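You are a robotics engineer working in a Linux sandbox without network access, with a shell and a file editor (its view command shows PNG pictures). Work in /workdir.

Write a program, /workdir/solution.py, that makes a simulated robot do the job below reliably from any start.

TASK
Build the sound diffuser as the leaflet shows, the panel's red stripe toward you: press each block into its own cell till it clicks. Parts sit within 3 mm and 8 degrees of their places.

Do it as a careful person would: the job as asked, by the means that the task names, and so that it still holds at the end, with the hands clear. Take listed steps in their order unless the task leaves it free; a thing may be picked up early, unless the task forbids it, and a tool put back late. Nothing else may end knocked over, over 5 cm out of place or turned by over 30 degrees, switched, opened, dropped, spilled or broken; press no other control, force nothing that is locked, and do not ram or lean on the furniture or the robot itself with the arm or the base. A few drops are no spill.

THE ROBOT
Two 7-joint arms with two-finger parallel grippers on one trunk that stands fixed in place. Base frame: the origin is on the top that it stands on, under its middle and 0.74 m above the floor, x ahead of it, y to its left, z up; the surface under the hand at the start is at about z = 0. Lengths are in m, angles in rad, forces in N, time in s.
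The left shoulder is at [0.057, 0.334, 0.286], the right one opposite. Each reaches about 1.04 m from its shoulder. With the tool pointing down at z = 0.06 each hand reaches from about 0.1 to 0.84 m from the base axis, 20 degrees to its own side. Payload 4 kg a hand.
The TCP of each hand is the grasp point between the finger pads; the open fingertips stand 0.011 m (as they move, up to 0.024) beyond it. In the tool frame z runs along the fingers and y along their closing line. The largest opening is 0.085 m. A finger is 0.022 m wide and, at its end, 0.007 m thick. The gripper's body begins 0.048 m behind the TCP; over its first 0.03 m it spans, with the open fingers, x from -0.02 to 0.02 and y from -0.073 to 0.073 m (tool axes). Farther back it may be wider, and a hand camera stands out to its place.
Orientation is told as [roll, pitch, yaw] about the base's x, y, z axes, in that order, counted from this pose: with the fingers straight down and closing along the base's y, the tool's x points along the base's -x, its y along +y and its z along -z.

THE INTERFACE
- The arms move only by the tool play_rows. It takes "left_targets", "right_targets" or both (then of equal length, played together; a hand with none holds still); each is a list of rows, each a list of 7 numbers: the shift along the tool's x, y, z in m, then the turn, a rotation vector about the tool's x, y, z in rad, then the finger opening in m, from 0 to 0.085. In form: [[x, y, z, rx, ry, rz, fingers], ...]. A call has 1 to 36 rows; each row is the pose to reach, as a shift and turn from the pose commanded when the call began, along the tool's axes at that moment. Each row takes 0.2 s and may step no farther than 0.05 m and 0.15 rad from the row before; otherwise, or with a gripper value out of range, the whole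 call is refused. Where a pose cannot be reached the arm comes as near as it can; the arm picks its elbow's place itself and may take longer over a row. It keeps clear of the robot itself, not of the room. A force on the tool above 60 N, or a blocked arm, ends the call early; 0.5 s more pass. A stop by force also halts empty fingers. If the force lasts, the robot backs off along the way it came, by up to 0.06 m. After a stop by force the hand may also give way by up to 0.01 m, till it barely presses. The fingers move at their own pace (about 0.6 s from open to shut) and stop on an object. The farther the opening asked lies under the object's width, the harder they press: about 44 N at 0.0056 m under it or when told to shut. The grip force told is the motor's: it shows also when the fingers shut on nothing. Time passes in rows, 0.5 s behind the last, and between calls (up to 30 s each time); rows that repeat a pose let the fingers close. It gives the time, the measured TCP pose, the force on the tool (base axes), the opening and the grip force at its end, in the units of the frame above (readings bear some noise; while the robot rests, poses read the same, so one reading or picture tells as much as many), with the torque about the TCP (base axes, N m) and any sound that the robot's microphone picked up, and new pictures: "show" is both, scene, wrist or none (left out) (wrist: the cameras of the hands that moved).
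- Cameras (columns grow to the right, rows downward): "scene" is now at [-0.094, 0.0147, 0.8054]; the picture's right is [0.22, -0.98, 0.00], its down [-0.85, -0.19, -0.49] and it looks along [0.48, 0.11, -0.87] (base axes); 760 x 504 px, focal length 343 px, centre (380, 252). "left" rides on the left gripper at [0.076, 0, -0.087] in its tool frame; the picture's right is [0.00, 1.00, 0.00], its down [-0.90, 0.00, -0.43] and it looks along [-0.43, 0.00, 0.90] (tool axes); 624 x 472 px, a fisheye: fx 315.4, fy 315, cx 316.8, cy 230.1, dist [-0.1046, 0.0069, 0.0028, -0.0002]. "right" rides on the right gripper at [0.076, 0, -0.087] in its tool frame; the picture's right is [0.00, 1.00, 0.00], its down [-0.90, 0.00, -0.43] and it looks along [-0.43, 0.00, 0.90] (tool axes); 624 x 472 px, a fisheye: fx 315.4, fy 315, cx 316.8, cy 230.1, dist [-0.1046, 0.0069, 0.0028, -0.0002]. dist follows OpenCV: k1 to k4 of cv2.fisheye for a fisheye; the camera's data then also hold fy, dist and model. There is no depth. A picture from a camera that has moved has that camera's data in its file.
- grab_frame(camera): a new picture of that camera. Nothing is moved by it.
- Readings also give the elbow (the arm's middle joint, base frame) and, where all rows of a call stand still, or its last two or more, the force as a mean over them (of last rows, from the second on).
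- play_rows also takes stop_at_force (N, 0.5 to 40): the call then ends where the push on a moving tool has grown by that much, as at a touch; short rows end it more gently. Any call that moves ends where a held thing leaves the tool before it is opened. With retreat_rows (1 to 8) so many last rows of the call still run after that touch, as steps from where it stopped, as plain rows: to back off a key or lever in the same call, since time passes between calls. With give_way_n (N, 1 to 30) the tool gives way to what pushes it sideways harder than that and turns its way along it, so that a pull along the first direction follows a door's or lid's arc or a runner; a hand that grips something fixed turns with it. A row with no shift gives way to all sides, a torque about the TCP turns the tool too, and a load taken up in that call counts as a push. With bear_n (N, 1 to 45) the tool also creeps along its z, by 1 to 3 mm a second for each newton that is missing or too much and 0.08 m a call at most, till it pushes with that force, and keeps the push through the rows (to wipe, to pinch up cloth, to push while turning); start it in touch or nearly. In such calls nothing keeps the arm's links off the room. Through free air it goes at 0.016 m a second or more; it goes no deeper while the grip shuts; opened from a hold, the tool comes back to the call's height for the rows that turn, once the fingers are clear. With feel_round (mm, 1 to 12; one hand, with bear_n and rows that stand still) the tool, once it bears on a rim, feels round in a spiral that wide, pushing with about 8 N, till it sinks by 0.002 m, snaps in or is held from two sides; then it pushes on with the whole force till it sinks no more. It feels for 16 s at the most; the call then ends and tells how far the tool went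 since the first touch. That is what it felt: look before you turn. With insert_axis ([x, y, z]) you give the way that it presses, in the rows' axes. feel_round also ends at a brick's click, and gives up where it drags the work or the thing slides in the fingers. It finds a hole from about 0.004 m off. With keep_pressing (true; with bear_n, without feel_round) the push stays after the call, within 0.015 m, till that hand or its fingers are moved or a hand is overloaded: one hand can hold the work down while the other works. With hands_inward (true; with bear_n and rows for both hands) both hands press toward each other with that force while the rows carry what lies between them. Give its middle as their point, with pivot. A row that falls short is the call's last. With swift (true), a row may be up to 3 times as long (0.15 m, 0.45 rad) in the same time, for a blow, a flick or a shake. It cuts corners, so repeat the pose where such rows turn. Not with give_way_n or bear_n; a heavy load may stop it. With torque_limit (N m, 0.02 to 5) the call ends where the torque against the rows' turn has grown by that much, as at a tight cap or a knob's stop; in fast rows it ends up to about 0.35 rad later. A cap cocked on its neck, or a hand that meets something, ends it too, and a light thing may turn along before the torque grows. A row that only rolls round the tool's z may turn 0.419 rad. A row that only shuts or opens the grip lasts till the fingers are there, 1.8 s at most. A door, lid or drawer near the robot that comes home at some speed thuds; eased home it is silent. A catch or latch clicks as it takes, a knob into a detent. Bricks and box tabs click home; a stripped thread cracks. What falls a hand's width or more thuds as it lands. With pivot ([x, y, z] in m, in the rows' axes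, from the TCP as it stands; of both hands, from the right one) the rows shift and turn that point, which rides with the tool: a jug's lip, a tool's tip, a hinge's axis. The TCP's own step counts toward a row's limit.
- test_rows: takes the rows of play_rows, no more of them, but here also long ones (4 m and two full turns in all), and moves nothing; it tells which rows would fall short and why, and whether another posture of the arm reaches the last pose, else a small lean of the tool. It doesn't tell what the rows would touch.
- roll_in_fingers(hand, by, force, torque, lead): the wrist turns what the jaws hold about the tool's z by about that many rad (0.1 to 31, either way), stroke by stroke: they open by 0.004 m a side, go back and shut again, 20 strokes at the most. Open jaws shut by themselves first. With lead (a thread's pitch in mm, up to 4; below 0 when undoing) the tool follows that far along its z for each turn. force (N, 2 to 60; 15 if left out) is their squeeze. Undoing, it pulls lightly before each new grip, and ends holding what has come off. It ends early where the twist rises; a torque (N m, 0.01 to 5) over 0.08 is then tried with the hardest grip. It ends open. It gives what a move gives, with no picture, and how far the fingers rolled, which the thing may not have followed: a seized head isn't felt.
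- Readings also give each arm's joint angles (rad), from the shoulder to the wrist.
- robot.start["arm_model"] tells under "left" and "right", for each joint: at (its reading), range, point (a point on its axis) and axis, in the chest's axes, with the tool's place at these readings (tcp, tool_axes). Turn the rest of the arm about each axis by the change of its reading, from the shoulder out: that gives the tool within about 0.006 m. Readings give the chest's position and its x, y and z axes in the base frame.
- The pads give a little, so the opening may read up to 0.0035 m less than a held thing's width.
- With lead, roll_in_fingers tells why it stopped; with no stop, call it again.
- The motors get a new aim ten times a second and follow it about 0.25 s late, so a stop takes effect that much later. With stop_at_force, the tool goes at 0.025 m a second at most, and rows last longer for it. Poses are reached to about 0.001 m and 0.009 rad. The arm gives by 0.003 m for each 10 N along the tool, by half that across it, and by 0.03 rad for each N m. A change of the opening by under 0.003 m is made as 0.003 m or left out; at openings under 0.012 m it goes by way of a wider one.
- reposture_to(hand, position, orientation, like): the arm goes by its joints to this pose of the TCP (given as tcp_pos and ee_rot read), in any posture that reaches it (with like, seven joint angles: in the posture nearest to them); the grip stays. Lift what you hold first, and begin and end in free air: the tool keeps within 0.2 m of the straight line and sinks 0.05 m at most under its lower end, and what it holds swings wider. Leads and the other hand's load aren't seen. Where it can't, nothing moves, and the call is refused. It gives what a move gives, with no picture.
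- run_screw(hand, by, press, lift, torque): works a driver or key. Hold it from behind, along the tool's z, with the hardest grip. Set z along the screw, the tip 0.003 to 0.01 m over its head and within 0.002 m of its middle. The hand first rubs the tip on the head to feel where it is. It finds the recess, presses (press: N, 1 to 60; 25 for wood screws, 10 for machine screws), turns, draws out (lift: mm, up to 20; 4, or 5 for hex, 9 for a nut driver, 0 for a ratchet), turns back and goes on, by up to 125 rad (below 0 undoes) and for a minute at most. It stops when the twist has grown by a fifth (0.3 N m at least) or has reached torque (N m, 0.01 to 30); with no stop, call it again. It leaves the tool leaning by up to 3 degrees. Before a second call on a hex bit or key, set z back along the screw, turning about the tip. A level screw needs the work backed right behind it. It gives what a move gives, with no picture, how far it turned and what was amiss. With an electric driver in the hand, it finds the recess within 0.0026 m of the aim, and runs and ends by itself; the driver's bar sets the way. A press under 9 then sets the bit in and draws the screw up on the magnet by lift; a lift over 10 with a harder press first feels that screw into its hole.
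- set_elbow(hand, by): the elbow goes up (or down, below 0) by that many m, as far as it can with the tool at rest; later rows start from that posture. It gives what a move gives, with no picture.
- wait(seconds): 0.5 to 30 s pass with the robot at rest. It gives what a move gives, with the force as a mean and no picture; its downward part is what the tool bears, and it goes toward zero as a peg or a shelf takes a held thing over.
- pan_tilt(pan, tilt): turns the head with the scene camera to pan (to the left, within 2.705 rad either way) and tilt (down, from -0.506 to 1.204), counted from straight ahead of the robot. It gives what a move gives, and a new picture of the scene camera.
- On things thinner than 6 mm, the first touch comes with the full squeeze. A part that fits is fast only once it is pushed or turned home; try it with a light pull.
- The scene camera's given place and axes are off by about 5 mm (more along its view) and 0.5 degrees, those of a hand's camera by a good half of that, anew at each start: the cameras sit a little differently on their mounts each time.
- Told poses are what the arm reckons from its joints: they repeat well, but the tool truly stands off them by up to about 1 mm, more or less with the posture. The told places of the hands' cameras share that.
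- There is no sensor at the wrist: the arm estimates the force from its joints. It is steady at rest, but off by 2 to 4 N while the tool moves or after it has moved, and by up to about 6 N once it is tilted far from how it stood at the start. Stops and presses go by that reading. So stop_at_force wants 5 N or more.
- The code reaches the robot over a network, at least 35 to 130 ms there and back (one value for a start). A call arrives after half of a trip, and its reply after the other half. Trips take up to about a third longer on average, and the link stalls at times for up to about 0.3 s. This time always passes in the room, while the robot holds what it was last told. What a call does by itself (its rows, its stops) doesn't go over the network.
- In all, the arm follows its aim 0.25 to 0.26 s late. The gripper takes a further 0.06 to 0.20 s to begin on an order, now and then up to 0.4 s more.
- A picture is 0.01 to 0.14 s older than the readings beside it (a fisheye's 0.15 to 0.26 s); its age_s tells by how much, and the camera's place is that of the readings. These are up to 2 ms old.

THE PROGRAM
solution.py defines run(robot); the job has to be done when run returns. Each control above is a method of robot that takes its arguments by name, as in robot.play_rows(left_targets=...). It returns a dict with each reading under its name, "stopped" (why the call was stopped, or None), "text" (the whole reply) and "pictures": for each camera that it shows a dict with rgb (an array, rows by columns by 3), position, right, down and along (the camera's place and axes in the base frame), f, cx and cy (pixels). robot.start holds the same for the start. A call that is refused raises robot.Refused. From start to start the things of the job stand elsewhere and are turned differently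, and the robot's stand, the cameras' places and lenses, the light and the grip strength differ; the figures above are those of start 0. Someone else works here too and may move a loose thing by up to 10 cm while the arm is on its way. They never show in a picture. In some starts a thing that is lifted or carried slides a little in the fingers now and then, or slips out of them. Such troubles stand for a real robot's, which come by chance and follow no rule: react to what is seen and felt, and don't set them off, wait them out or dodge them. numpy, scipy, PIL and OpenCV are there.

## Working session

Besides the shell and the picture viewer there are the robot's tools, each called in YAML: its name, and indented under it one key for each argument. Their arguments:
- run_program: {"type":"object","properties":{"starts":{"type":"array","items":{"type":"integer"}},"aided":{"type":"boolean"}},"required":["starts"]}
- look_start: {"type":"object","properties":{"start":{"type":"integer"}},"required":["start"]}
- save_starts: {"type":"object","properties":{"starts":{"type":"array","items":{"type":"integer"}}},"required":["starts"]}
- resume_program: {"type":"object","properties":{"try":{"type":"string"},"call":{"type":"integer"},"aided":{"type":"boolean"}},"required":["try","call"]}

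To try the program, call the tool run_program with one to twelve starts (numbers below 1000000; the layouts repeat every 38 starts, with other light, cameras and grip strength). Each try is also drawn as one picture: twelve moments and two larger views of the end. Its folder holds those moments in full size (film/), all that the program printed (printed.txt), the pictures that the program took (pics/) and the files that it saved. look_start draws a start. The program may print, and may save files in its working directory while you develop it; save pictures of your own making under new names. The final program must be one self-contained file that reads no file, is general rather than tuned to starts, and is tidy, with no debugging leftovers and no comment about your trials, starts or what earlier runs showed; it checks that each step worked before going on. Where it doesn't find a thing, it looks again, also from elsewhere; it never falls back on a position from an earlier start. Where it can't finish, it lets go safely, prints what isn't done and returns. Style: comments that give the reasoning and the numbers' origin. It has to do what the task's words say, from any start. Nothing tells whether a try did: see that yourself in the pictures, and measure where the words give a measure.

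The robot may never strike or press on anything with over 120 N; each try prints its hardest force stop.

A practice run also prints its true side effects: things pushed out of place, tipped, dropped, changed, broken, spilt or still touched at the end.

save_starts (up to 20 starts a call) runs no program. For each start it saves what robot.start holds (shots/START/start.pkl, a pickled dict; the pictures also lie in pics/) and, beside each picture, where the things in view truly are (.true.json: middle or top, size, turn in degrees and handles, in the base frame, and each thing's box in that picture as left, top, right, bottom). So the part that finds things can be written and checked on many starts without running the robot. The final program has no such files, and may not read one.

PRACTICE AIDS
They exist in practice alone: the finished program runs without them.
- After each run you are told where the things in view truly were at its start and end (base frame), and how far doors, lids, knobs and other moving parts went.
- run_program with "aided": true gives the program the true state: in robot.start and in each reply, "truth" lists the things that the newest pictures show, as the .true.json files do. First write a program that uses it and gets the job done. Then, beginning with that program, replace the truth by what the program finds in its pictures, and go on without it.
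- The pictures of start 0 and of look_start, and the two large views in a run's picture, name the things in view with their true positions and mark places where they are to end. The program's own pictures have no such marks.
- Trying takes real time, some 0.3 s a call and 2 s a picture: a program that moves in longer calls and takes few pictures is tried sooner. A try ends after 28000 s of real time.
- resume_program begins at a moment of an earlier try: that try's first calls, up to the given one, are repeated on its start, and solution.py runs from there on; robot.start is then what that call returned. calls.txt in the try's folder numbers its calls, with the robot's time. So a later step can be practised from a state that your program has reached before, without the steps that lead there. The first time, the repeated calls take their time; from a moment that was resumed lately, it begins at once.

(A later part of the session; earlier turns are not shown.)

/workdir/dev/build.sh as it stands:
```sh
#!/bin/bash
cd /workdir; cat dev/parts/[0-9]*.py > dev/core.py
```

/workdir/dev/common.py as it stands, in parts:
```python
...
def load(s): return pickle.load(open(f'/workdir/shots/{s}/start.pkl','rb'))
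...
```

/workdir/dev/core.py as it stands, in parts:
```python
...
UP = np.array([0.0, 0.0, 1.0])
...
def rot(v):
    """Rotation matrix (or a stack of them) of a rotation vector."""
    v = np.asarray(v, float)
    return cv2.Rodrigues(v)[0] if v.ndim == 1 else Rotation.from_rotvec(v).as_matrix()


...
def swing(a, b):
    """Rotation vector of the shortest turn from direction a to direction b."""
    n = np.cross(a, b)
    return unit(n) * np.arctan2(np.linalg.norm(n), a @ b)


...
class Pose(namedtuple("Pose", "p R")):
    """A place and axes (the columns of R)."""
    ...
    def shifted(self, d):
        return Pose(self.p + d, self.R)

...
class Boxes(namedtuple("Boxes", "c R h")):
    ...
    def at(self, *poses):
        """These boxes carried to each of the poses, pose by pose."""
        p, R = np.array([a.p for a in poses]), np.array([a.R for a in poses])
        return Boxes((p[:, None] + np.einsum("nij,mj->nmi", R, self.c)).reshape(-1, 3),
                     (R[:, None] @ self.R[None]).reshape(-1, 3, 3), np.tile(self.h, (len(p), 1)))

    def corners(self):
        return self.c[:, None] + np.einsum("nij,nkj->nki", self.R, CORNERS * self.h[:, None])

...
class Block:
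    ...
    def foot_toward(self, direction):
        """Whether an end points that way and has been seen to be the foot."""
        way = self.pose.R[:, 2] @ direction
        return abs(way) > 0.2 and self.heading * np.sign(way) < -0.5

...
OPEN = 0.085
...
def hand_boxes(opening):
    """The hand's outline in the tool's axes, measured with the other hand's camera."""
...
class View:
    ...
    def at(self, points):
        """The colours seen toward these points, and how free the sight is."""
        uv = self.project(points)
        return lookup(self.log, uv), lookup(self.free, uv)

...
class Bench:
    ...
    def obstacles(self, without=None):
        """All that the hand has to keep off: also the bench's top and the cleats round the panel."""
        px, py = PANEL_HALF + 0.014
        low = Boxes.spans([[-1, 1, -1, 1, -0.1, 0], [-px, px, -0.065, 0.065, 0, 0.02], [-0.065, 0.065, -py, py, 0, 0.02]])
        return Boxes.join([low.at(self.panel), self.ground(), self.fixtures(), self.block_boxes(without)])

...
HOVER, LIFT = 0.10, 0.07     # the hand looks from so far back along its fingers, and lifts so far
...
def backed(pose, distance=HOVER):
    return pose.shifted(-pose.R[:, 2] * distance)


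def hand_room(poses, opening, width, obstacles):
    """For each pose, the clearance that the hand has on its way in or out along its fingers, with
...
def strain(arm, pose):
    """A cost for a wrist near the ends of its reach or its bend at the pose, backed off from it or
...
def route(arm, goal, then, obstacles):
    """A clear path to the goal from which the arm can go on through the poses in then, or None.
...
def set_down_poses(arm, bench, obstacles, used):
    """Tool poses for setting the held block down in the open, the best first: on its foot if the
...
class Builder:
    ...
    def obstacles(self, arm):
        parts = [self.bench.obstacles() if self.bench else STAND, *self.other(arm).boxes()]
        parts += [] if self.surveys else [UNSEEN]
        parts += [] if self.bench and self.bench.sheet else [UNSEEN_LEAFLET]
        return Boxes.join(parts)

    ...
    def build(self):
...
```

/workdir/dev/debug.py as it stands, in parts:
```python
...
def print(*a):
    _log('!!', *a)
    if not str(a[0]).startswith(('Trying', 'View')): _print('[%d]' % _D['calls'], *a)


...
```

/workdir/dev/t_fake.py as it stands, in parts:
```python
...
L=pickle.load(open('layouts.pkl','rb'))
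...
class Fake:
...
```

```bash
cd /workdir/dev; cat parts/50_leaflet.py parts/60_bench.py debug.py t_fake.py
```

```text
# ---------------------------------------------------------------- the leaflet
# The leaflet is an A3 sheet on a stand. Its own axes: origin in the middle of the "from above"
# diagram, x to the reader's right, y up the sheet. Measured on the rectified sheet:
SHEET = [-0.335, 0.085, -0.065, 0.232]
SHEET_LEAN, DIAGRAM_Z = 0.48, 0.060
DIAGRAM_PITCH, DIAGRAM_HALF = 0.023, np.array([0.0635, 0.0525])
DIAGRAM_CELLS = grid((np.arange(COLS) - (COLS - 1) / 2) * DIAGRAM_PITCH,
                     ((ROWS - 1) / 2 - np.arange(ROWS)) * DIAGRAM_PITCH, 0.0)
# The printed colours: red and blue against green, and green against the paper, as logarithms.
INKS = {"white": (0.06, -0.11, -0.18), "yellow": (0.26, -0.81, -0.43), "teal": (-0.49, -0.04, -0.70),
        "brown": (0.30, -0.18, -1.15), None: (0.26, -0.42, -0.65)}


def sheet_axes(x):
    """The sheet's axes for rows of x, y, z, yaw, lean; at yaw 0 it faces +y."""
    return rot(UP * x[:, 3, None]) @ rot(np.eye(3)[0] * x[:, 4, None]) @ np.array([[-1.0, 0, 0], [0, 0, 1], [0, 1, 0]])


def diagram_score(view, x, reach):
    """How well the diagram shows at these poses, whatever its plan: a dark frame on pale paper,
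    and cells that are plain inside and differ from their neighbours. Colours are compared at
    reach to either side of each border, so a long reach finds it from farther off."""
    R = sheet_axes(x)
    see = lambda points: view.at(x[:, None, :3] + points.reshape(-1, 3) @ R.transpose(0, 2, 1))
    differ = lambda a, b: np.minimum(np.linalg.norm(a[0] - b[0], axis=-1), 0.5) * (np.minimum(a[1], b[1]) > 0.9)
    score, middles = 0.0, DIAGRAM_CELLS.reshape(-1, 3)
    for axis, cells in enumerate((DIAGRAM_CELLS[:, :-1], DIAGRAM_CELLS[1:])):
        way = np.eye(3)[axis]
        before, after = (see(cells + way * (DIAGRAM_PITCH / 2 + s * reach)) for s in (-1, 1))
        low, high = (see(middles + way * s * (DIAGRAM_PITCH / 2 - reach)) for s in (-1, 1))
        score = score + differ(before, after).mean(1) - differ(low, high).mean(1)
        for side in (-1, 1):
            edge = way * side * DIAGRAM_HALF[axis] + np.outer(np.linspace(-0.045, 0.045, 7), np.eye(3)[1 - axis])
            frame, paper = (see(edge + way * side * s * reach / 2) for s in (-1, 1))
            score = score + 0.25 * (np.clip(paper[0][..., 2] - frame[0][..., 2], -0.5, 1.2)
                                    * (np.minimum(paper[1], frame[1]) > 0.9)).mean(1)
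    return score


def find_leaflet(views, panel):
    """The sheet's pose, or None. The diagram is sought where teal and yellow show close together."""
    facing, best = flat_numbers(panel)[2], (0.0, None)
    places = grid(np.arange(0.1, 1.0, 0.004), np.arange(-0.45, 0.45, 0.004), DIAGRAM_Z)
    for view in views:
        log, free = view.at(places)
        near = [cv2.dilate(np.uint8((view.looks(c, log) > 0) & (free > 0.9)), np.ones((15, 15))) > 0
                for c in ("teal", "yellow")]
        spots = places[near[0] & near[1]][::2]
        x = np.array([[*spot, facing + yaw, SHEET_LEAN] for spot in spots for yaw in np.arange(-0.4, 0.41, 0.16)])
        if not len(x):
            continue
        rough = np.concatenate([diagram_score(view, part, 0.006) for part in np.array_split(x, len(x) // 2000 + 1)])
        for start in x[np.argsort(-rough)[:3]]:
            fine, score = search(lambda y: diagram_score(view, y, 0.003), start, [0.003, 0.003, 1e-4, 0.06, 0.01])
            if score > best[0]:
                best = (score, fine)
    return Pose(best[1][:3], sheet_axes(best[1][None])[0]) if best[0] > 1.0 else None


def read_plan(view, sheet):
    """The colour that belongs in each cell, or None unless this view shows every cell clearly
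    and the colours add up to the parts list."""
    steps = np.linspace(-0.005, 0.005, 5)
    log, free = view.at(sheet.apply(DIAGRAM_CELLS.reshape(-1, 1, 3) + grid(steps, steps, 0.0).reshape(-1, 3)))
    margin = grid(np.array([-1, 1]) * (DIAGRAM_HALF[0] + 0.006), np.linspace(-0.05, 0.05, 11), 0.0)
    paper = view.at(sheet.apply(margin.reshape(-1, 3)))[0]
    red, green, blue = (np.median(log, 1) - np.median(paper[paper[:, 1] >= np.median(paper[:, 1])], 0)).T
    seen = np.c_[red - green, blue - green, green]
    # Shade changes the brightness most, so that counts half.
    misses = np.linalg.norm((seen[:, None] - np.array(list(INKS.values()))) * [1, 1, 0.5], axis=2)
    colours = [list(INKS)[i] for i in misses.argmin(1)]
    if free.min() < 0.9 or any(colours.count(c) != n for c, n in COUNT.items()):
        return None
    return {divmod(i, COLS): colour for i, colour in enumerate(colours) if colour}


# ---------------------------------------------------------------- what is on the bench
# The robot's own stand, and the bench's back board, as the hand cameras show them.
STAND = Boxes.spans([[-0.055, 0.055, -0.055, 0.055, 0.0, 0.045],    # the mast's foot
                     [-0.075, 0.080, -0.032, 0.032, 0.045, 0.115],  # its plate
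                     [-0.075, 0.020, -0.028, 0.028, 0.115, 0.400],  # its pole, which leans back
                     [-0.130, -0.015, -0.040, 0.040, 0.400, 0.850],
                     [0.005, 0.110, 0.282, 0.386, 0.0, 0.250],      # the arms' feet
                     [0.005, 0.110, -0.386, -0.282, 0.0, 0.250],
                     [-0.400, 1.100, -0.460, -0.385, 0.0, 0.140]])
# Till they have been seen, the hand keeps out of wherever the blocks and the leaflet may be.
UNSEEN = Boxes.spans([[-1.0, 1.5, -1.0, 1.0, -0.1, 0.12]])
UNSEEN_LEAFLET = Boxes.spans([[0.42, 1.1, -0.45, -0.22, 0.0, 0.275], [0.42, 1.1, -0.22, -0.15, 0.0, 0.12]])
# Survey views of the left and the right hand: x, y, z, yaw, pitch. They overlap, and the last
# ones face the leaflet's side of the bench.
SURVEY = ([(0.74, 0.09, 0.23, 3.14, 0.40), (0.48, 0.16, 0.26, 3.14, 0.30), (0.30, 0.15, 0.26, 3.14, 0.0),
           (0.14, 0.10, 0.26, 0.0, 0.25)],
          [(0.14, -0.10, 0.26, 0.0, 0.25), (0.40, -0.08, 0.26, 0.0, 0.1), (0.62, -0.04, 0.26, 0.0, 0.0)])
BENCH_X, BENCH_Y = (-0.08, 0.98), (-0.37, 0.41)  # where a block can be


class Bench:
    """The panel, the leaflet and the blocks, as last seen."""

    def __init__(self, panel):
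        self.panel, self.sheet = panel, None
        self.loose, self.seated = [], {}  # Blocks; the colour in each finished cell

    def ground(self, panel_top=PANEL_TOP):
        """The board and the panel on it."""
        (bx, by), (px, py) = BOARD_HALF, PANEL_HALF
        return Boxes.spans([[-bx, bx, -by, by, 0, BOARD_TOP], [-px, px, -py, py, 0, panel_top]]).at(self.panel)

    def fixtures(self):
        """The robot's stand, and the leaflet with the stand behind it."""
        return Boxes.join([STAND] + [Boxes.spans([SHEET + [-0.06, 0.002]]).at(s) for s in [self.sheet] if s])

    def blocks(self):
        return self.loose + [Block(colour, self.panel @ cell_pose(cell, colour)) for cell, colour in self.seated.items()]

    def complete(self, colour):
        return list(self.seated.values()).count(colour) == COUNT[colour]

    def block_boxes(self, without=None):
        return Boxes.join(b.box() for b in self.blocks() if b is not without)

    def obstacles(self, without=None):
        """All that the hand has to keep off: also the bench's top and the cleats round the panel."""
        px, py = PANEL_HALF + 0.014
        low = Boxes.spans([[-1, 1, -1, 1, -0.1, 0], [-px, px, -0.065, 0.065, 0, 0.02], [-0.065, 0.065, -py, py, 0, 0.02]])
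        return Boxes.join([low.at(self.panel), self.ground(), self.fixtures(), self.block_boxes(without)])

    def over_panel(self, points, margin=0.0):
        return (np.abs(self.panel.inv().apply(points)[..., :2]) < PANEL_HALF + margin).all(-1)

    def cell_under(self, block):
        """The cell that the block stands in, or None."""
        near = lambda cell: np.linalg.norm((self.panel @ cell_pose(cell, block.colour)).p - block.pose.p) < 0.006
        return next(filter(near, itertools.product(range(ROWS), range(COLS))), None)

    def patch(self, view, block):
        """The block's surroundings, without other blocks that are nearer or of its colour."""
        far = lambda b: np.linalg.norm(b.pose.p - view.pose.p)
        others = [b.box(0.001) for b in self.blocks()
                  if b is not block and (b.colour == block.colour or far(b) < far(block))]
        return Patch(view, block.colour, block.pose.p, Boxes.join([self.fixtures(), view.arms] + others))

    def measure(self, views, block, reach):
        """Fit the block's pose in the two nearest views that show it. Tells whether it is there."""
        views = [v for v in views if v.shows(block.box()) > 0.6]
        views = sorted(views, key=lambda v: np.linalg.norm(block.pose.p - v.pose.p))[:2]
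        if not views:
            return False
        patches = [self.patch(view, block) for view in views]
        others = [b.box(-0.003) for b in self.blocks() if b is not block]
        # On the panel a block may rest on the walls or stand in a cell.
        tops = [PANEL_TOP, CELL_FLOOR + 0.001] if self.over_panel(block.pose.p) else [PANEL_TOP]
        fits = [fit_resting(patches, Boxes.join([self.ground(top)] + others), block.pose, reach) for top in tops]
        scores = [np.mean([patch.score(pose.p[None], pose.R[None]) for patch in patches]) for pose in fits]
        before, block.pose = block.pose, fits[int(np.argmax(scores))]
        block.heading *= np.round(before.R[:, 2] @ block.pose.R[:, 2])  # forgotten if it has fallen over
        seen, block.sure = max(patch.support(block) for patch in patches)
        block.seen_from = np.linalg.norm(block.pose.p - views[0].pose.p) / max(seen, 0.1)
        on_bench = BENCH_X[0] < block.pose.p[0] < BENCH_X[1] and BENCH_Y[0] < block.pose.p[1] < BENCH_Y[1]
        return on_bench and seen > 0.4 and block.sure > 1 and max(scores) > 0.5 * seen

    def update(self, views):
        """Forget the blocks that these views show to be gone, measure anew those that they show
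        well, and add those that are new."""
        self.loose[:] = [block for block in self.loose if not self.complete(block.colour)]
        for block in list(self.loose):
            view = min(views, key=lambda v: np.linalg.norm(block.pose.p - v.pose.p) / (v.shows(block.box()) + 0.01))
            distance = np.linalg.norm(block.pose.p - view.pose.p)
            if distance > 0.42 or view.shows(block.box()) < 0.7:
                continue
            seen, sure = self.patch(view, block).support(block)
            if seen > 0.7 and (sure < 1 or distance / seen < max(0.26, block.seen_from)):
                if not self.measure(views, block, 0.004):
                    self.loose.remove(block)
        found = [block for view in views for block in self.discover(view, views)]
        for block in found:  # once more, now that its neighbours are known
            if not self.measure(views, block, 0.004):
                self.loose.remove(block)

    def discover(self, view, views):
        """Add the blocks that explain patches of colour not yet accounted for; gives the new ones."""
        pixel, new = 0.002, []
        xs, ys = (np.arange(max(low, c - 0.36), min(high, c + 0.36), pixel)
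                  for (low, high), c in zip((BENCH_X, BENCH_Y), view.pose.p))
        if not len(xs) or not len(ys):
            return new
        places = grid(xs, ys, 0.0)
        log, free = view.at(places)
        for colour in (c for c in reversed(LENGTH) if not self.complete(c)):  # the tall ones hide the most
            blob = (view.looks(colour, log, pixel, free) > 0.05) & (free > 0.9)
            blob = cv2.morphologyEx(np.uint8(blob), cv2.MORPH_CLOSE, np.ones((3, 3))) > 0
            known = Boxes.join([self.fixtures(), view.arms] + [b.box(0.004) for b in self.blocks()])
            blob[blob] = ~known.hide(view.pose.p, places[blob])
            for _ in range(8):
                depth = cv2.distanceTransform(np.pad(np.uint8(blob), 1), cv2.DIST_L2, 3)[1:-1, 1:-1]
                if depth.max() * pixel < 0.011:  # thinner than a block seen past another
                    break
                apart = np.linalg.norm(places - places[np.unravel_index(depth.argmax(), depth.shape)], axis=2)
                middle = places[(depth > depth.max() / 2) & (apart < LENGTH[colour] / 2)].mean(0)
                height = 0.06 if self.over_panel(middle) else 0.03
                block = Block(colour, Pose(middle + (view.pose.p - middle) * height / view.pose.p[2], np.eye(3)))
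                blob &= apart > 0.02
                if self.measure(views, block, 0.012):
                    blob[blob] = ~block.box(0.004).hide(view.pose.p, places[blob])
                    self.loose.append(block)
                    new.append(block)
        return new




# ================================================================ DEBUG (not in the final file)
import pickle as _pk, time as _time, traceback as _tb
np.set_printoptions(precision=1, suppress=True, linewidth=170)
_T0 = _time.time()
_D = dict(calls=0, t=0.0, meta=[], states={}, truth=[], last=None)


class _Proxy:
    def __init__(s, r):
        s._r, s.start, s.Refused = r, r.start, r.Refused

    def __getattr__(s, k):
        f = getattr(s._r, k)

        def g(**kw):
            try:
                r = f(**kw)
            except s.Refused as e:
                print('   REFUSED', k, e)
                raise
            _D['calls'] += 1; _D['t'] = r.get('t', _D['t']); _D['last'] = r
            if k == 'grab_frame':
                _D['truth'] = r.get('truth') or []; _D['pic'] = r['pictures'][kw['camera']]
            if r.get('stopped') or r.get('heard') or k == 'reposture_to' or 'feel_round' in kw:
                n = 'left' if 'left_targets' in kw or kw.get('hand') == 'left' else 'right'
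                _log('  ', k.replace('play_rows', ''), n[0], 'feel' if 'feel_round' in kw else kw.get('stop_at_force', ''), np.array(r[n + '_tcp_pos']) * 1e3,
                     'F', np.array(r[n + '_ft_force']), 'w %.1f g %.0f' % (r[n + '_gripper_width'] * 1e3, r[n + '_grip_force']), r.get('heard') or '', str(r.get('stopped')).split('): ')[-1].replace('the force on the tool changed', 'touch')[:60])
            return r
        return g


def _log(*a):
    with open('log.txt', 'a') as f: _print('[%d %.0f]' % (_D['calls'], _D['t']), *a, file=f)


_print = print


def print(*a):
    _log('!!', *a)
    if not str(a[0]).startswith(('Trying', 'View')): _print('[%d]' % _D['calls'], *a)


def _err(colour, p):
    T = [np.array(t['centre']) for t in _D['truth'] if colour in t['name'] and 'centre' in t]
    return (p - min(T, key=lambda c: np.linalg.norm(c - p))) * 1e3 if T else None


def _tilt(colour, p):
    T = [t for t in _D['truth'] if colour in t['name'] and np.linalg.norm(p - t['centre']) < 0.015]
    return 'tilt %d' % T[0]['tilt'] if T else ''


def _state(s):
    b = s.bench
    return dict(panel=b and tuple(b.panel), sheet=b and b.sheet and tuple(b.sheet), seated=b and dict(b.seated),
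                loose=b and [(k.colour, tuple(k.pose), (k.seen_from, k.heading, k.sure)) for k in b.loose], plan=dict(s.plan), surveys=s.surveys,
                parked=[a.name for a in s.parked], vain=[tuple(v) for v in s.vain],
                arms=[dict(pose=tuple(a.pose), q=a.q, width=a.width, opening=a.opening, err=a.camera_error,
                           held=a.held and (a.held.colour, tuple(a.held.pose), a.held.heading)) for a in s.arms])


def _dump():
    _pk.dump(dict(meta=_D['meta'], states=_D['states'], model=_D['model']), open('dbg.pkl', 'wb'))


class _Stop(Exception):
    pass


_B = Builder


class Builder(_B):
    def picture(s, arm):
        v = super().picture(arm)
        _D['meta'].append(dict(call=_D['calls'], arm=arm.name, lens=v.lens, jpg=cv2.imencode('.png', _D['pic']['rgb'])[1], truth=_D['truth'], state=_state(s), tag=_D.get('tag')))
        return v

    def calibrate(s, arm):
        _D['tag'] = 'calib'; v = super().calibrate(arm); _D['tag'] = 'survey'
        _log('calibrated', arm.name, arm.camera_error * 1e3, flat_numbers(s.bench.panel) * [1e3, 1e3, 57.3]); return v

    def survey(s):
        _D['tag'] = 'survey'; super().survey()
        _log('survey', s.surveys, 'plan', bool(s.plan), [sum(b.colour == c for b in s.bench.blocks()) for c in COUNT], 'cpu %.0f' % _time.process_time())

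    def fetch(s, colour):
        _D['states'][_D['calls']] = _state(s); _D['tag'] = 'hover'
        if len(_D['states']) % 4 == 0: _dump()
        if len(s.bench.seated) >= STOP_SEATED or _D['t'] > STOP_T: raise _Stop()
        _log('fetch', colour, [sum(b.colour == c for b in s.bench.blocks()) for c in COUNT])
        return super().fetch(colour)

    def take(s, arm, g):
        _log(' take', arm.name, g.block.colour, g.block.pose.p * 1e3, 'err', _err(g.block.colour, g.block.pose.p), 'h%d cost %.1f sure %.1f head %.1f lean %.0f' % (g.handlings, g.cost, g.block.sure, -g.block.heading * np.sign(g.block.pose.R[:, 2] @ g.pose.R[:, 2]), np.degrees(np.arccos(min(1, -g.pose.R[2, 2])))))
        try: super().take(arm, g)
        except Failed:
            _log('  take failed w %.1f' % (arm.width * 1e3), 'off', (arm.pose.p - g.pose.p) * 1e3, 'opening %.0f' % (g.opening * 1e3)); raise

    def check_load(s, arm):
        before = arm.held.pose; _D['tag'] = 'load'
        v = super().check_load(arm); p = arm.held.pose
        _log('  load', 'FIT NONE' if p is before else '', 'shift', (p.p - before.p) * 1e3, 'turn %.1f' % np.degrees(angle(p.R, before.R)), 'err', _err(arm.held.colour, (arm.pose @ p).p), 'w %.1f' % (arm.width * 1e3), 'head %.1f' % (-arm.held.heading * np.sign(p.R[2, 2])), _tilt(arm.held.colour, (arm.pose @ p).p))
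        return v

    def lower_into(s, arm, seat, rise):
        r = super().lower_into(arm, seat, rise)
        _log('  lowered', r, 'click', arm.clicked, 'off seat', (arm.pose.p - seat.p) * 1e3, 'block at', (seat @ arm.held.pose).p * 1e3)
        return r

    def park(s, arm):
        if arm not in s.parked: _log('  park', arm.name, arm.q)
        super().park(arm)

    def insert(s, arm, cells):
        _D['drop'] = _rng.random() < DROP and _D.get('drops', 0) < 6
        try: super().insert(arm, cells)
        finally: _D['drop'] = False

    def move(s, arm, poses, **o):
        if _D.get('drop') and arm.held and 'stop_at_force' not in o and len(poses) > 3:
            over = [i for i, p in enumerate(poses) if s.bench.over_panel((p @ arm.held.pose).p, 0.01)]
            if over:
                _D['drop'] = False; _D['drops'] = _D.get('drops', 0) + 1; k = _rng.choice(over)
                arm.play(poses[:k + 1]); _log('  TEST DROP', arm.held.colour, (arm.pose @ arm.held.pose).p * 1e3)
                arm.play(poses[k + 1:k + 4], opening=0.046, hold=1); arm.play([], opening=0.03, hold=2); arm.held = None
                raise Failed('test drop')
        return super().move(arm, poses, **o)

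    def set_down(s, arm):
        super().set_down(arm); b = s.bench.loose[-1]
        _log(' set down', b.pose.p * 1e3, 'up' if abs(b.pose.R[2, 2]) > .7 else 'lying')


def run(robot):
    st = None
    if RESUME:
        d = _pk.load(open('/workdir/runs/%s/dbg.pkl' % RESUME[0], 'rb')); st = d['states'][RESUME[1]]
        robot.start['arm_model'] = d['model']; _D['calls'] = RESUME[1]
    _D['model'] = robot.start['arm_model']
    global _rng; _rng = np.random.default_rng(int(robot.start['pictures']['scene']['rgb'].sum()))
    b = Builder(_Proxy(robot))
    try:
        if st:
            b.bench = Bench(Pose(*st['panel'])); b.bench.sheet = Pose(*st['sheet']); b.bench.seated = st['seated']
            for c, p, f in st['loose']:
                b.bench.loose.append(Block(c, Pose(*p))); k = b.bench.loose[-1]; k.seen_from, k.heading, k.sure = f
            b.plan, b.surveys, b.vain = st['plan'], st['surveys'], [Pose(*v) for v in st['vain']]
            b.parked = {a for a in b.arms if a.name in st['parked']}
            for a, x in zip(b.arms, st['arms']): a.camera_error, a.opening = x['err'], x['opening']
            for colour in LENGTH: b.fill(colour)
        else:
            b.build()
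    except (Failed, robot.Refused) as e:
        print('Stopped:', e)
    except _Stop:
        print('debug stop')
    except Exception:
        print(_tb.format_exc()[-1500:])
    _dump()
    b.finish()
    _log('end; cpu %.0f' % _time.process_time(), 'wall %.0f' % (_time.time() - _T0))
"""kinematic dry run of the planner: true layout known, no vision"""
import sys,time,pickle,common,core
from core import *
np.set_printoptions(precision=3,suppress=True,linewidth=150)
L=pickle.load(open('layouts.pkl','rb'))
import os
if os.path.exists('layouts38.pkl'): L={**pickle.load(open('layouts38.pkl','rb')),**L}
PLAN={(r,c):dict(w='white',y='yellow',t='teal',b='brown')[ch] for r,row in enumerate('ybwt_/bw_yt/wtybw/t_bwy'.split('/')) for c,ch in enumerate(row) if ch!='_'}
class Fake:
    class Refused(Exception): pass
    def __init__(s,start):
        s.start=start; s.r={k:v for k,v in start.items() if k not in('pictures','arm_model')}; s.k={n:Arm(s,n) for n in('left','right')}; s.t=0; s.calls=0; s.B=None; s.w={}
    def play_rows(s,show=None,**kw):
        n='left' if 'left_targets' in kw else 'right'; rows=np.array(kw[n+'_targets']); a=s.k[n]
        d=np.diff(np.vstack([np.zeros(7),rows]),axis=0)
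        assert len(rows)<=36 and np.linalg.norm(d[:,:3],axis=1).max()<=.05 and np.linalg.norm(d[:,3:6],axis=1).max()<=.15,(d,)
        base=a.pose; poses=[base@Pose(r[:3],rot(r[3:6])) for r in rows]
        r=dict(s.r); r['stopped']=None
        st=kw.get('stop_at_force'); arm=next(x for x in s.B.arms if x.name==n)
        if st and arm.held:
            fl=CELL_FLOOR if s.B.bench.over_panel(poses[-1].p) and abs(arm.held.pose.R[2,2])>.9 else None
            if fl:
                poses=[p.shifted(UP*max(0,fl-arm.held.box().at(p).corners()[...,2].min())) for p in poses]; r['stopped']='touch'
                if st>18: r['heard']='snap'
        q=a.q
        for p in poses:
            save=a.range.copy(); a.range=save+[-.1,.1]; res=a.follow(q,[p]); a.range=save
            if res is None: print('   !! falls short',n,p.p); break
            q=res[0]; a.pose=p
        a.q=q
        r[n+'_tcp_pos']=a.pose.p; r[n+'_ee_rot']=Rotation.from_matrix(a.pose.R@DOWN_R).as_euler('xyz'); r[n+'_joint angles']=q
        r[n+'_gripper_width']=max(rows[-1][6],s.w.get(n,0)) if rows[-1][6]<s.w.get(n,0) else rows[-1][6]
        s.t+=.6+(np.linalg.norm(d[:,:3],axis=1).clip(.005,9).sum()/.025 if st else .2*len(rows)); s.calls+=1
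        s.r={k:v for k,v in r.items() if k!='heard'}; return r
    def reposture_to(s,hand,position,orientation,like):
        a=s.k[hand]; g=Pose(np.array(position),Rotation.from_euler('xyz',orientation).as_matrix()@DOWN_R); q=np.array(like)
        q=a.follow(q,line(a.forward(q)[0],g))[0]
        if VERB: print('  reposture',hand,a.q,q)
        a.q,a.pose=q,g; s.t+=8; s.nr=getattr(s,'nr',0)+1
        s.r[hand+'_tcp_pos']=g.p; s.r[hand+'_ee_rot']=np.array(orientation); s.r[hand+'_joint angles']=q
        return s.r
    def set_elbow(s,hand,by):
        a=s.k[hand]; z=a.forward(a.q)[1][3][2]+by
        def f(q):
            p,pts,_=a.forward(q); return np.r_[p.p-a.pose.p,rotvec(p.R@a.pose.R.T),pts[3][2]-z]
        a.q=least_squares(f,a.q).x; s.t+=2; s.ne=getattr(s,'ne',0)+1; s.r[hand+'_joint angles']=a.q
        return s.r
    def pan_tilt(s,**k): pass
VERB='-v' in sys.argv
class B(Builder):
    def picture(s,arm): s.np=getattr(s,'np',0)+1; return None
    def find_panel(s): return Pose(*s.L[0])
    def read_leaflet(s,views):
        s.bench.sheet=Pose(*s.L[1]); s.plan=PLAN
        if s.surveys==0: s.bench.loose=[Block(c,Pose(*p),1e-6*(np.sign(p[1][2,2]) if abs(p[1][2,2])>.7 else s.rng.choice([-1,1]))) for c,p in s.L[2]]
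    def check_load(s,arm): s.picture(arm); arm.held.heading+=2*np.sign(arm.held.heading); return type('V',(),dict(arms=Boxes.spans([])))
    def take(s,arm,g):
        s.robot.w[arm.name]=g.width
        if VERB: print('  take',arm.name,g.block.colour,g.block.pose.p,'h%d cost %.1f'%(g.handlings,g.cost),'z',g.pose.R[:,2],'t %.0f cpu %.0f'%(s.robot.t,time.process_time()-s.t0))
        s.nt=getattr(s,'nt',0)+1
        super().take(arm,g)
    def let_go(s,arm,*a): s.robot.w[arm.name]=0; super().let_go(arm,*a)
    def park(s,arm):
        if arm not in s.parked: s.npark=getattr(s,'npark',0)+1
        super().park(arm)
core.heading_seen=lambda *a:0
Bench.update=lambda s,v:None
core.fit_panel=lambda v,p,*a:p
core.calibrate=lambda v,p,*a:(np.zeros(6),p,0.1)
if __name__=='__main__':
  for a in sys.argv[1:]:
    if a=='-v': continue
    s,st=(int(x) for x in (a+':'+a).split(':')[:2])
    R=Fake(common.load(st)); b=B(R); R.B=b; b.L=L[s]; b.t0=time.process_time(); b.rng=np.random.default_rng(st)
    try: b.build()
    except Failed as e: print('STOP',e)
    print(a,'seated',len(b.bench.seated) if b.bench else 0,'takes',getattr(b,'nt',0),'parks',getattr(b,'npark',0),'pics',getattr(b,'np',0),'rep',getattr(R,'nr',0),'elb',getattr(R,'ne',0),'calls',R.calls,'t %.0f cpu %.0f'%(R.t,time.process_time()-b.t0),flush=True)
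```

```bash
cd /workdir/dev; ./build.sh; timeout 400 python t_fake.py -v 23 2>&1 | tail -45; cat t_dbg.py
```

```text
  reposture right [-1.339  0.047 -0.781  1.785  0.034  1.323  2.092] [-1.749  0.558 -1.788  1.777  0.543  1.508  0.028]
  reposture left [-0.631  0.015 -0.048  1.803  0.001  1.323  2.125] [-1.75   0.558 -1.789  1.778  0.543  1.508  0.028]
  take right white [0.64  0.007 0.024] h0 cost 0.0 z [ 0.  0. -1.] t 161 cpu 2
  take right white [ 0.575 -0.032  0.024] h0 cost 0.6 z [ 0.  0. -1.] t 181 cpu 2
  take right white [0.113 0.12  0.024] h0 cost 1.1 z [ 0.  0. -1.] t 204 cpu 2
  take right white [0.26  0.018 0.024] h0 cost 2.4 z [ 0.  0. -1.] t 225 cpu 2
  reposture right [-0.097 -0.001  0.491  1.819  0.001  1.323 -0.17 ] [-1.749  0.558 -1.788  1.777  0.543  1.508  0.028]
  take right white [0.109 0.047 0.024] h1 cost 7.5 z [ 0.078 -0.494 -0.866] t 270 cpu 3
  take right white [0.22  0.06  0.024] h0 cost 0.0 z [ 0.  0. -1.] t 289 cpu 3
  take right yellow [ 0.126 -0.009  0.028] h1 cost 6.6 z [-0.491 -0.094 -0.866] t 312 cpu 4
  take right yellow [0.22  0.26  0.028] h0 cost 0.0 z [ 0. -0. -1.] t 341 cpu 5
  take right yellow [0.579 0.115 0.028] h1 cost 6.6 z [ 0.468  0.175 -0.866] t 366 cpu 5
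Trying again: no yellow block is in sight and in reach
  reposture right [-0.976  0.026 -0.401  1.794  0.011  1.323  2.114] [-1.749  0.558 -1.788  1.777  0.543  1.508  0.028]
  take right yellow [0.16  0.24  0.027] h0 cost 2.0 z [ 0. -0. -1.] t 473 cpu 8
  take right yellow [0.318 0.147 0.025] h1 cost 6.6 z [ 0.148  0.312 -0.938] t 505 cpu 8
  take right yellow [0.12  0.08  0.036] h0 cost 0.0 z [ 0. -0. -1.] t 530 cpu 8
  take right yellow [0.81  0.068 0.019] h1 cost 7.1 z [ 0.705 -0.051 -0.707] t 556 cpu 8
  take right yellow [0.3   0.22  0.028] h2 cost 11.7 z [-0.585  0.397 -0.707] t 577 cpu 10
  take right yellow [0.16  0.24  0.028] h2 cost 11.7 z [-0.308  0.636 -0.707] t 595 cpu 11
  take right yellow [0.3   0.2   0.028] h2 cost 11.9 z [ 0.281  0.414 -0.866] t 620 cpu 13
  take right yellow [0.34  0.18  0.027] h2 cost 11.9 z [ 0.281  0.414 -0.866] t 637 cpu 13
  take right yellow [0.16  0.04  0.036] h2 cost 11.9 z [-0.414  0.281 -0.866] t 662 cpu 14
  take right yellow [0.22  0.06  0.036] h2 cost 11.9 z [-0.45  -0.218 -0.866] t 680 cpu 14
  take right yellow [0.12  0.08  0.036] h2 cost 11.7 z [-0.636 -0.308 -0.707] t 697 cpu 15
  take right yellow [0.22  0.24  0.028] h2 cost 11.9 z [-0.414  0.281 -0.866] t 717 cpu 16
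  take right yellow [0.36  0.18  0.028] h2 cost 11.9 z [-0.414  0.281 -0.866] t 734 cpu 16
  take right yellow [0.4   0.18  0.027] h2 cost 11.9 z [-0.414  0.281 -0.866] t 751 cpu 17
  take right yellow [ 0.16  -0.02   0.036] h2 cost 11.9 z [-0.414  0.281 -0.866] t 769 cpu 17
  take right yellow [0.34  0.24  0.028] h2 cost 11.7 z [-0.585  0.397 -0.707] t 788 cpu 17
  take right yellow [0.26  0.28  0.028] h2 cost 11.7 z [-0.585  0.397 -0.707] t 805 cpu 19
  take right yellow [0.16  0.24  0.028] h2 cost 11.9 z [-0.414  0.281 -0.866] t 822 cpu 20
  take right yellow [ 0.4   -0.3    0.028] h2 cost 11.9 z [ 0.218 -0.45  -0.866] t 844 cpu 21
  take right yellow [ 0.36  -0.26   0.028] h2 cost 11.9 z [ 0.218 -0.45  -0.866] t 861 cpu 21
  take right yellow [ 0.32  -0.22   0.028] h2 cost 11.9 z [-0.036 -0.499 -0.866] t 878 cpu 21
  take right yellow [ 0.34  -0.32   0.028] h2 cost 11.9 z [-0.036 -0.499 -0.866] t 895 cpu 22
  take right yellow [0.16  0.04  0.037] h2 cost 11.9 z [-0.281 -0.414 -0.866] t 914 cpu 22
  take right yellow [0.28  0.22  0.028] h2 cost 11.9 z [ 0.45   0.218 -0.866] t 935 cpu 22
  take right yellow [0.4   0.24  0.027] h2 cost 11.7 z [ 0.636  0.308 -0.707] t 953 cpu 23
  take right yellow [0.46  0.18  0.028] h2 cost 11.7 z [ 0.705 -0.051 -0.707] t 971 cpu 24
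  take right yellow [0.42  0.24  0.028] h2 cost 11.9 z [-0.218  0.45  -0.866] t 995 cpu 26
STOP a yellow block cannot be placed
23 seated 8 takes 36 parks 11 pics 139 rep 4 elb 15 calls 438 t 1012 cpu 26
from t_fake import *
import traceback
class B2(B):
    def go(s,arm,choices):
        ch=list(itertools.islice(choices,40))
        try: return super().go(arm,iter(ch))
        except Failed:
            print('NOWAY',traceback.extract_stack()[-2].name,arm.name,'held',arm.held and arm.held.colour,'n',len(ch),'q',arm.q,'at',arm.pose.p,'goal',ch and ch[0][0].p,ch and ch[0][0].R[:,2])
            if ch:
                o=s.obstacles(arm); print('    room',load_boxes(arm).at(arm.pose).gaps(o).min(),load_boxes(arm).at(ch[0][0]).gaps(o).min(),'w/o other',bool(route(arm,*ch[0][:2],s.bench.obstacles())))
            raise
    def recover(s,f):
        if f==3 and not any(a.held for a in s.arms): print([(b.colour,b.pose.p,b.pose.R[:,2]) for b in s.bench.loose][:2]); raise KeyError
        super().recover(f)
for s in map(int,sys.argv[1:]):
    R=Fake(common.load(s)); b=B2(R); R.B=b; b.L=L[s]; b.t0=0; b.rng=np.random.default_rng(s)
    try: b.build()
    except KeyError: pass
```

```bash
cd /workdir/dev; cat > t_loop.py <<'E'
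from t_fake import *
import core
class B3(B):
    def set_down(s,arm):
        if s.nt>=16:
            h=arm.held
            print('HELD',h.colour,'R',h.pose.R.round(2).tolist(),'p',h.pose.p,'heading',h.heading,'foot toward hand',h.foot_toward(-UP),'q',arm.q)
            obs=s.obstacles(arm)
            for i,p in enumerate(itertools.islice(set_down_poses(arm,s.bench,obs,s.used),12)):
                t=p@h.pose
                print('   ',i,t.p,'standing' if abs(t.R[2,2])>.7 else 'lying','z',p.R[:,2],'strain %.1f'%strain(arm,p),'route',bool(route(arm,p.shifted(UP*LIFT),[p,backed(p)],obs)))
            if s.nt>=18: raise KeyError
        super().set_down(arm)
R=Fake(common.load(23)); b=B3(R); R.B=b; b.L=L[23]; b.t0=0; b.rng=np.random.default_rng(23)
try: b.build()
except KeyError: pass
E
timeout 400 python t_loop.py 2>&1 | tail -45
```

```text
Trying again: no yellow block is in sight and in reach
HELD yellow R [[-0.87, -0.0, 0.5], [-0.0, -1.0, -0.0], [0.5, -0.0, 0.87]] p [ 0.004 -0.     0.028] heading 14.000001000000001 foot toward hand True q [ 0.509  0.963 -1.204  1.887  1.633  0.966  1.657]
    0 [0.34  0.18  0.027] standing z [ 0.281  0.414 -0.866] strain 0.0 route True
    1 [0.34  0.18  0.027] standing z [ 0.45   0.218 -0.866] strain 0.0 route True
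    2 [0.34  0.18  0.027] standing z [ 0.499 -0.036 -0.866] strain 0.0 route True
    3 [0.34  0.18  0.027] standing z [ 0.414 -0.281 -0.866] strain 0.1 route True
    4 [0.22  0.24  0.027] standing z [ 0.281  0.414 -0.866] strain 0.0 route True
    5 [0.34  0.18  0.027] standing z [-0.218  0.45  -0.866] strain 0.0 route True
    6 [0.16  0.04  0.037] standing z [-0.414  0.281 -0.866] strain 0.0 route True
    7 [0.34  0.18  0.027] standing z [-0.414  0.281 -0.866] strain 0.0 route True
    8 [0.22  0.06  0.037] standing z [ 0.414 -0.281 -0.866] strain 0.0 route True
    9 [0.4   0.18  0.027] standing z [ 0.45   0.218 -0.866] strain 0.0 route True
    10 [0.22  0.24  0.027] standing z [ 0.036  0.499 -0.866] strain 0.0 route True
    11 [0.4   0.18  0.027] standing z [ 0.499 -0.036 -0.866] strain 0.0 route True
HELD yellow R [[-0.87, -0.0, 0.5], [0.0, -1.0, -0.0], [0.5, -0.0, 0.87]] p [ 0.004 -0.     0.028] heading 18.000001 foot toward hand True q [ 0.401  0.956 -1.199  1.895  1.623  0.906  1.748]
    0 [0.16  0.04  0.036] standing z [-0.414  0.281 -0.866] strain 0.0 route True
    1 [0.22  0.24  0.027] standing z [ 0.281  0.414 -0.866] strain 0.0 route True
    2 [0.22  0.06  0.036] standing z [ 0.414 -0.281 -0.866] strain 0.0 route True
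    3 [0.4   0.18  0.027] standing z [ 0.45   0.218 -0.866] strain 0.0 route True
    4 [0.22  0.24  0.027] standing z [ 0.036  0.499 -0.866] strain 0.0 route True
    5 [0.4   0.18  0.027] standing z [ 0.499 -0.036 -0.866] strain 0.0 route True
    6 [0.16  0.04  0.036] standing z [-0.45  -0.218 -0.866] strain 0.0 route True
    7 [0.22  0.24  0.027] standing z [-0.218  0.45  -0.866] strain 0.0 route True
    8 [0.22  0.06  0.036] standing z [-0.45  -0.218 -0.866] strain 0.0 route True
    9 [0.4   0.18  0.027] standing z [-0.414  0.281 -0.866] strain 0.0 route True
    10 [0.22  0.06  0.036] standing z [-0.414  0.281 -0.866] strain 0.0 route True
    11 [0.4   0.18  0.027] standing z [ 0.414 -0.281 -0.866] strain 0.1 route True
HELD yellow R [[-0.87, -0.0, 0.5], [-0.0, -1.0, -0.0], [0.5, -0.0, 0.87]] p [ 0.004 -0.     0.028] heading 22.000001 foot toward hand True q [ 0.2    0.698 -0.97   2.062  0.063  0.605 -1.679]
    0 [0.22  0.06  0.036] standing z [-0.45  -0.218 -0.866] strain 0.0 route True
    1 [0.22  0.06  0.036] standing z [-0.414  0.281 -0.866] strain 0.0 route True
    2 [0.38  0.18  0.028] standing z [-0.414  0.281 -0.866] strain 0.0 route True
    3 [ 0.16  -0.02   0.036] standing z [-0.414  0.281 -0.866] strain 0.0 route True
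    4 [ 0.16  -0.02   0.036] standing z [-0.499  0.036 -0.866] strain 0.0 route True
    5 [0.12  0.08  0.036] standing z [-0.499  0.036 -0.866] strain 0.0 route True
    6 [0.12  0.08  0.036] standing z [-0.45  -0.218 -0.866] strain 0.0 route True
    7 [0.22  0.06  0.036] standing z [-0.218  0.45  -0.866] strain 0.0 route True
    8 [0.22  0.24  0.028] standing z [-0.218  0.45  -0.866] strain 0.0 route True
    9 [0.22  0.24  0.028] standing z [-0.414  0.281 -0.866] strain 0.0 route True
    10 [ 0.16  -0.02   0.036] standing z [-0.45  -0.218 -0.866] strain 0.0 route True
    11 [0.12  0.08  0.036] standing z [-0.281 -0.414 -0.866] strain 0.0 route True
```

```bash
cd /workdir/dev; cat > t_loop.py <<'E'
from t_fake import *
import core
class B3(B):
    def set_down(s,arm):
        if s.nt>=16:
            h=arm.held
            print('HELD',h.colour,'R',h.pose.R.round(2).tolist(),'p',h.pose.p,'heading',h.heading,'foot toward hand',h.foot_toward(-UP),'q',arm.q)
            obs=s.obstacles(arm)
            P=list(set_down_poses(arm,s.bench,obs,s.used)); print(len(P),[int(abs((p@h.pose).R[2,2])>.7) for p in P])
            down=h.pose.R[:,0]*np.sign(h.pose.R[2,0]); level=rot(swing(arm.pose.R@down,-UP))@arm.pose.R
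            pose=Pose(np.array([.4,.25,.019])-level@h.pose.p,level)
            print('room',hand_room([pose],OPEN,arm.width,obs),hand_boxes(OPEN).at(pose).corners()[...,2].min(1), level[:,0])
            if s.nt>=17: raise KeyError
        super().set_down(arm)
R=Fake(common.load(23)); b=B3(R); R.B=b; b.L=L[23]; b.t0=0; b.rng=np.random.default_rng(23)
try: b.build()
except KeyError: pass
E
timeout 400 python t_loop.py 2>&1 | tail -45
```

```text
Trying again: no yellow block is in sight and in reach
HELD yellow R [[-0.87, -0.0, 0.5], [-0.0, -1.0, -0.0], [0.5, -0.0, 0.87]] p [ 0.004 -0.     0.028] heading 14.000001000000001 foot toward hand True q [ 0.509  0.963 -1.204  1.887  1.633  0.966  1.657]
76 [1, 1, 1, 1, 1, 1, 1, 1, 1, 1, 1, 1, 1, 1, 1, 1, 1, 1, 1, 1, 1, 1, 1, 1, 1, 1, 1, 1, 1, 1, 1, 1, 1, 1, 1, 1, 1, 1, 1, 1, 1, 1, 1, 1, 1, 1, 1, 1, 1, 1, 1, 1, 1, 1, 1, 1, 1, 1, 1, 1, 1, 1, 1, 1, 1, 1, 1, 0, 0, 0, 0, 0, 0, 0, 0, 1]
room [0.009] [0.015 0.019 0.029 0.015 0.019 0.029 0.037 0.044 0.026 0.102 0.127] [-0.281 -0.414  0.866]
HELD yellow R [[-0.87, -0.0, 0.5], [0.0, -1.0, -0.0], [0.5, -0.0, 0.87]] p [ 0.004 -0.     0.028] heading 18.000001 foot toward hand True q [ 0.401  0.956 -1.199  1.895  1.623  0.906  1.748]
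76 [1, 1, 1, 1, 1, 1, 1, 1, 1, 1, 1, 1, 1, 1, 1, 1, 1, 1, 1, 1, 1, 1, 1, 1, 1, 1, 1, 1, 1, 1, 1, 1, 1, 1, 1, 1, 1, 1, 1, 1, 1, 1, 1, 1, 1, 1, 1, 1, 1, 1, 1, 1, 1, 1, 1, 1, 1, 1, 1, 1, 1, 1, 1, 1, 1, 1, 1, 0, 0, 0, 0, 0, 0, 0, 0, 1]
room [0.009] [0.015 0.019 0.029 0.015 0.019 0.029 0.037 0.044 0.026 0.102 0.127] [-0.281 -0.414  0.866]
```

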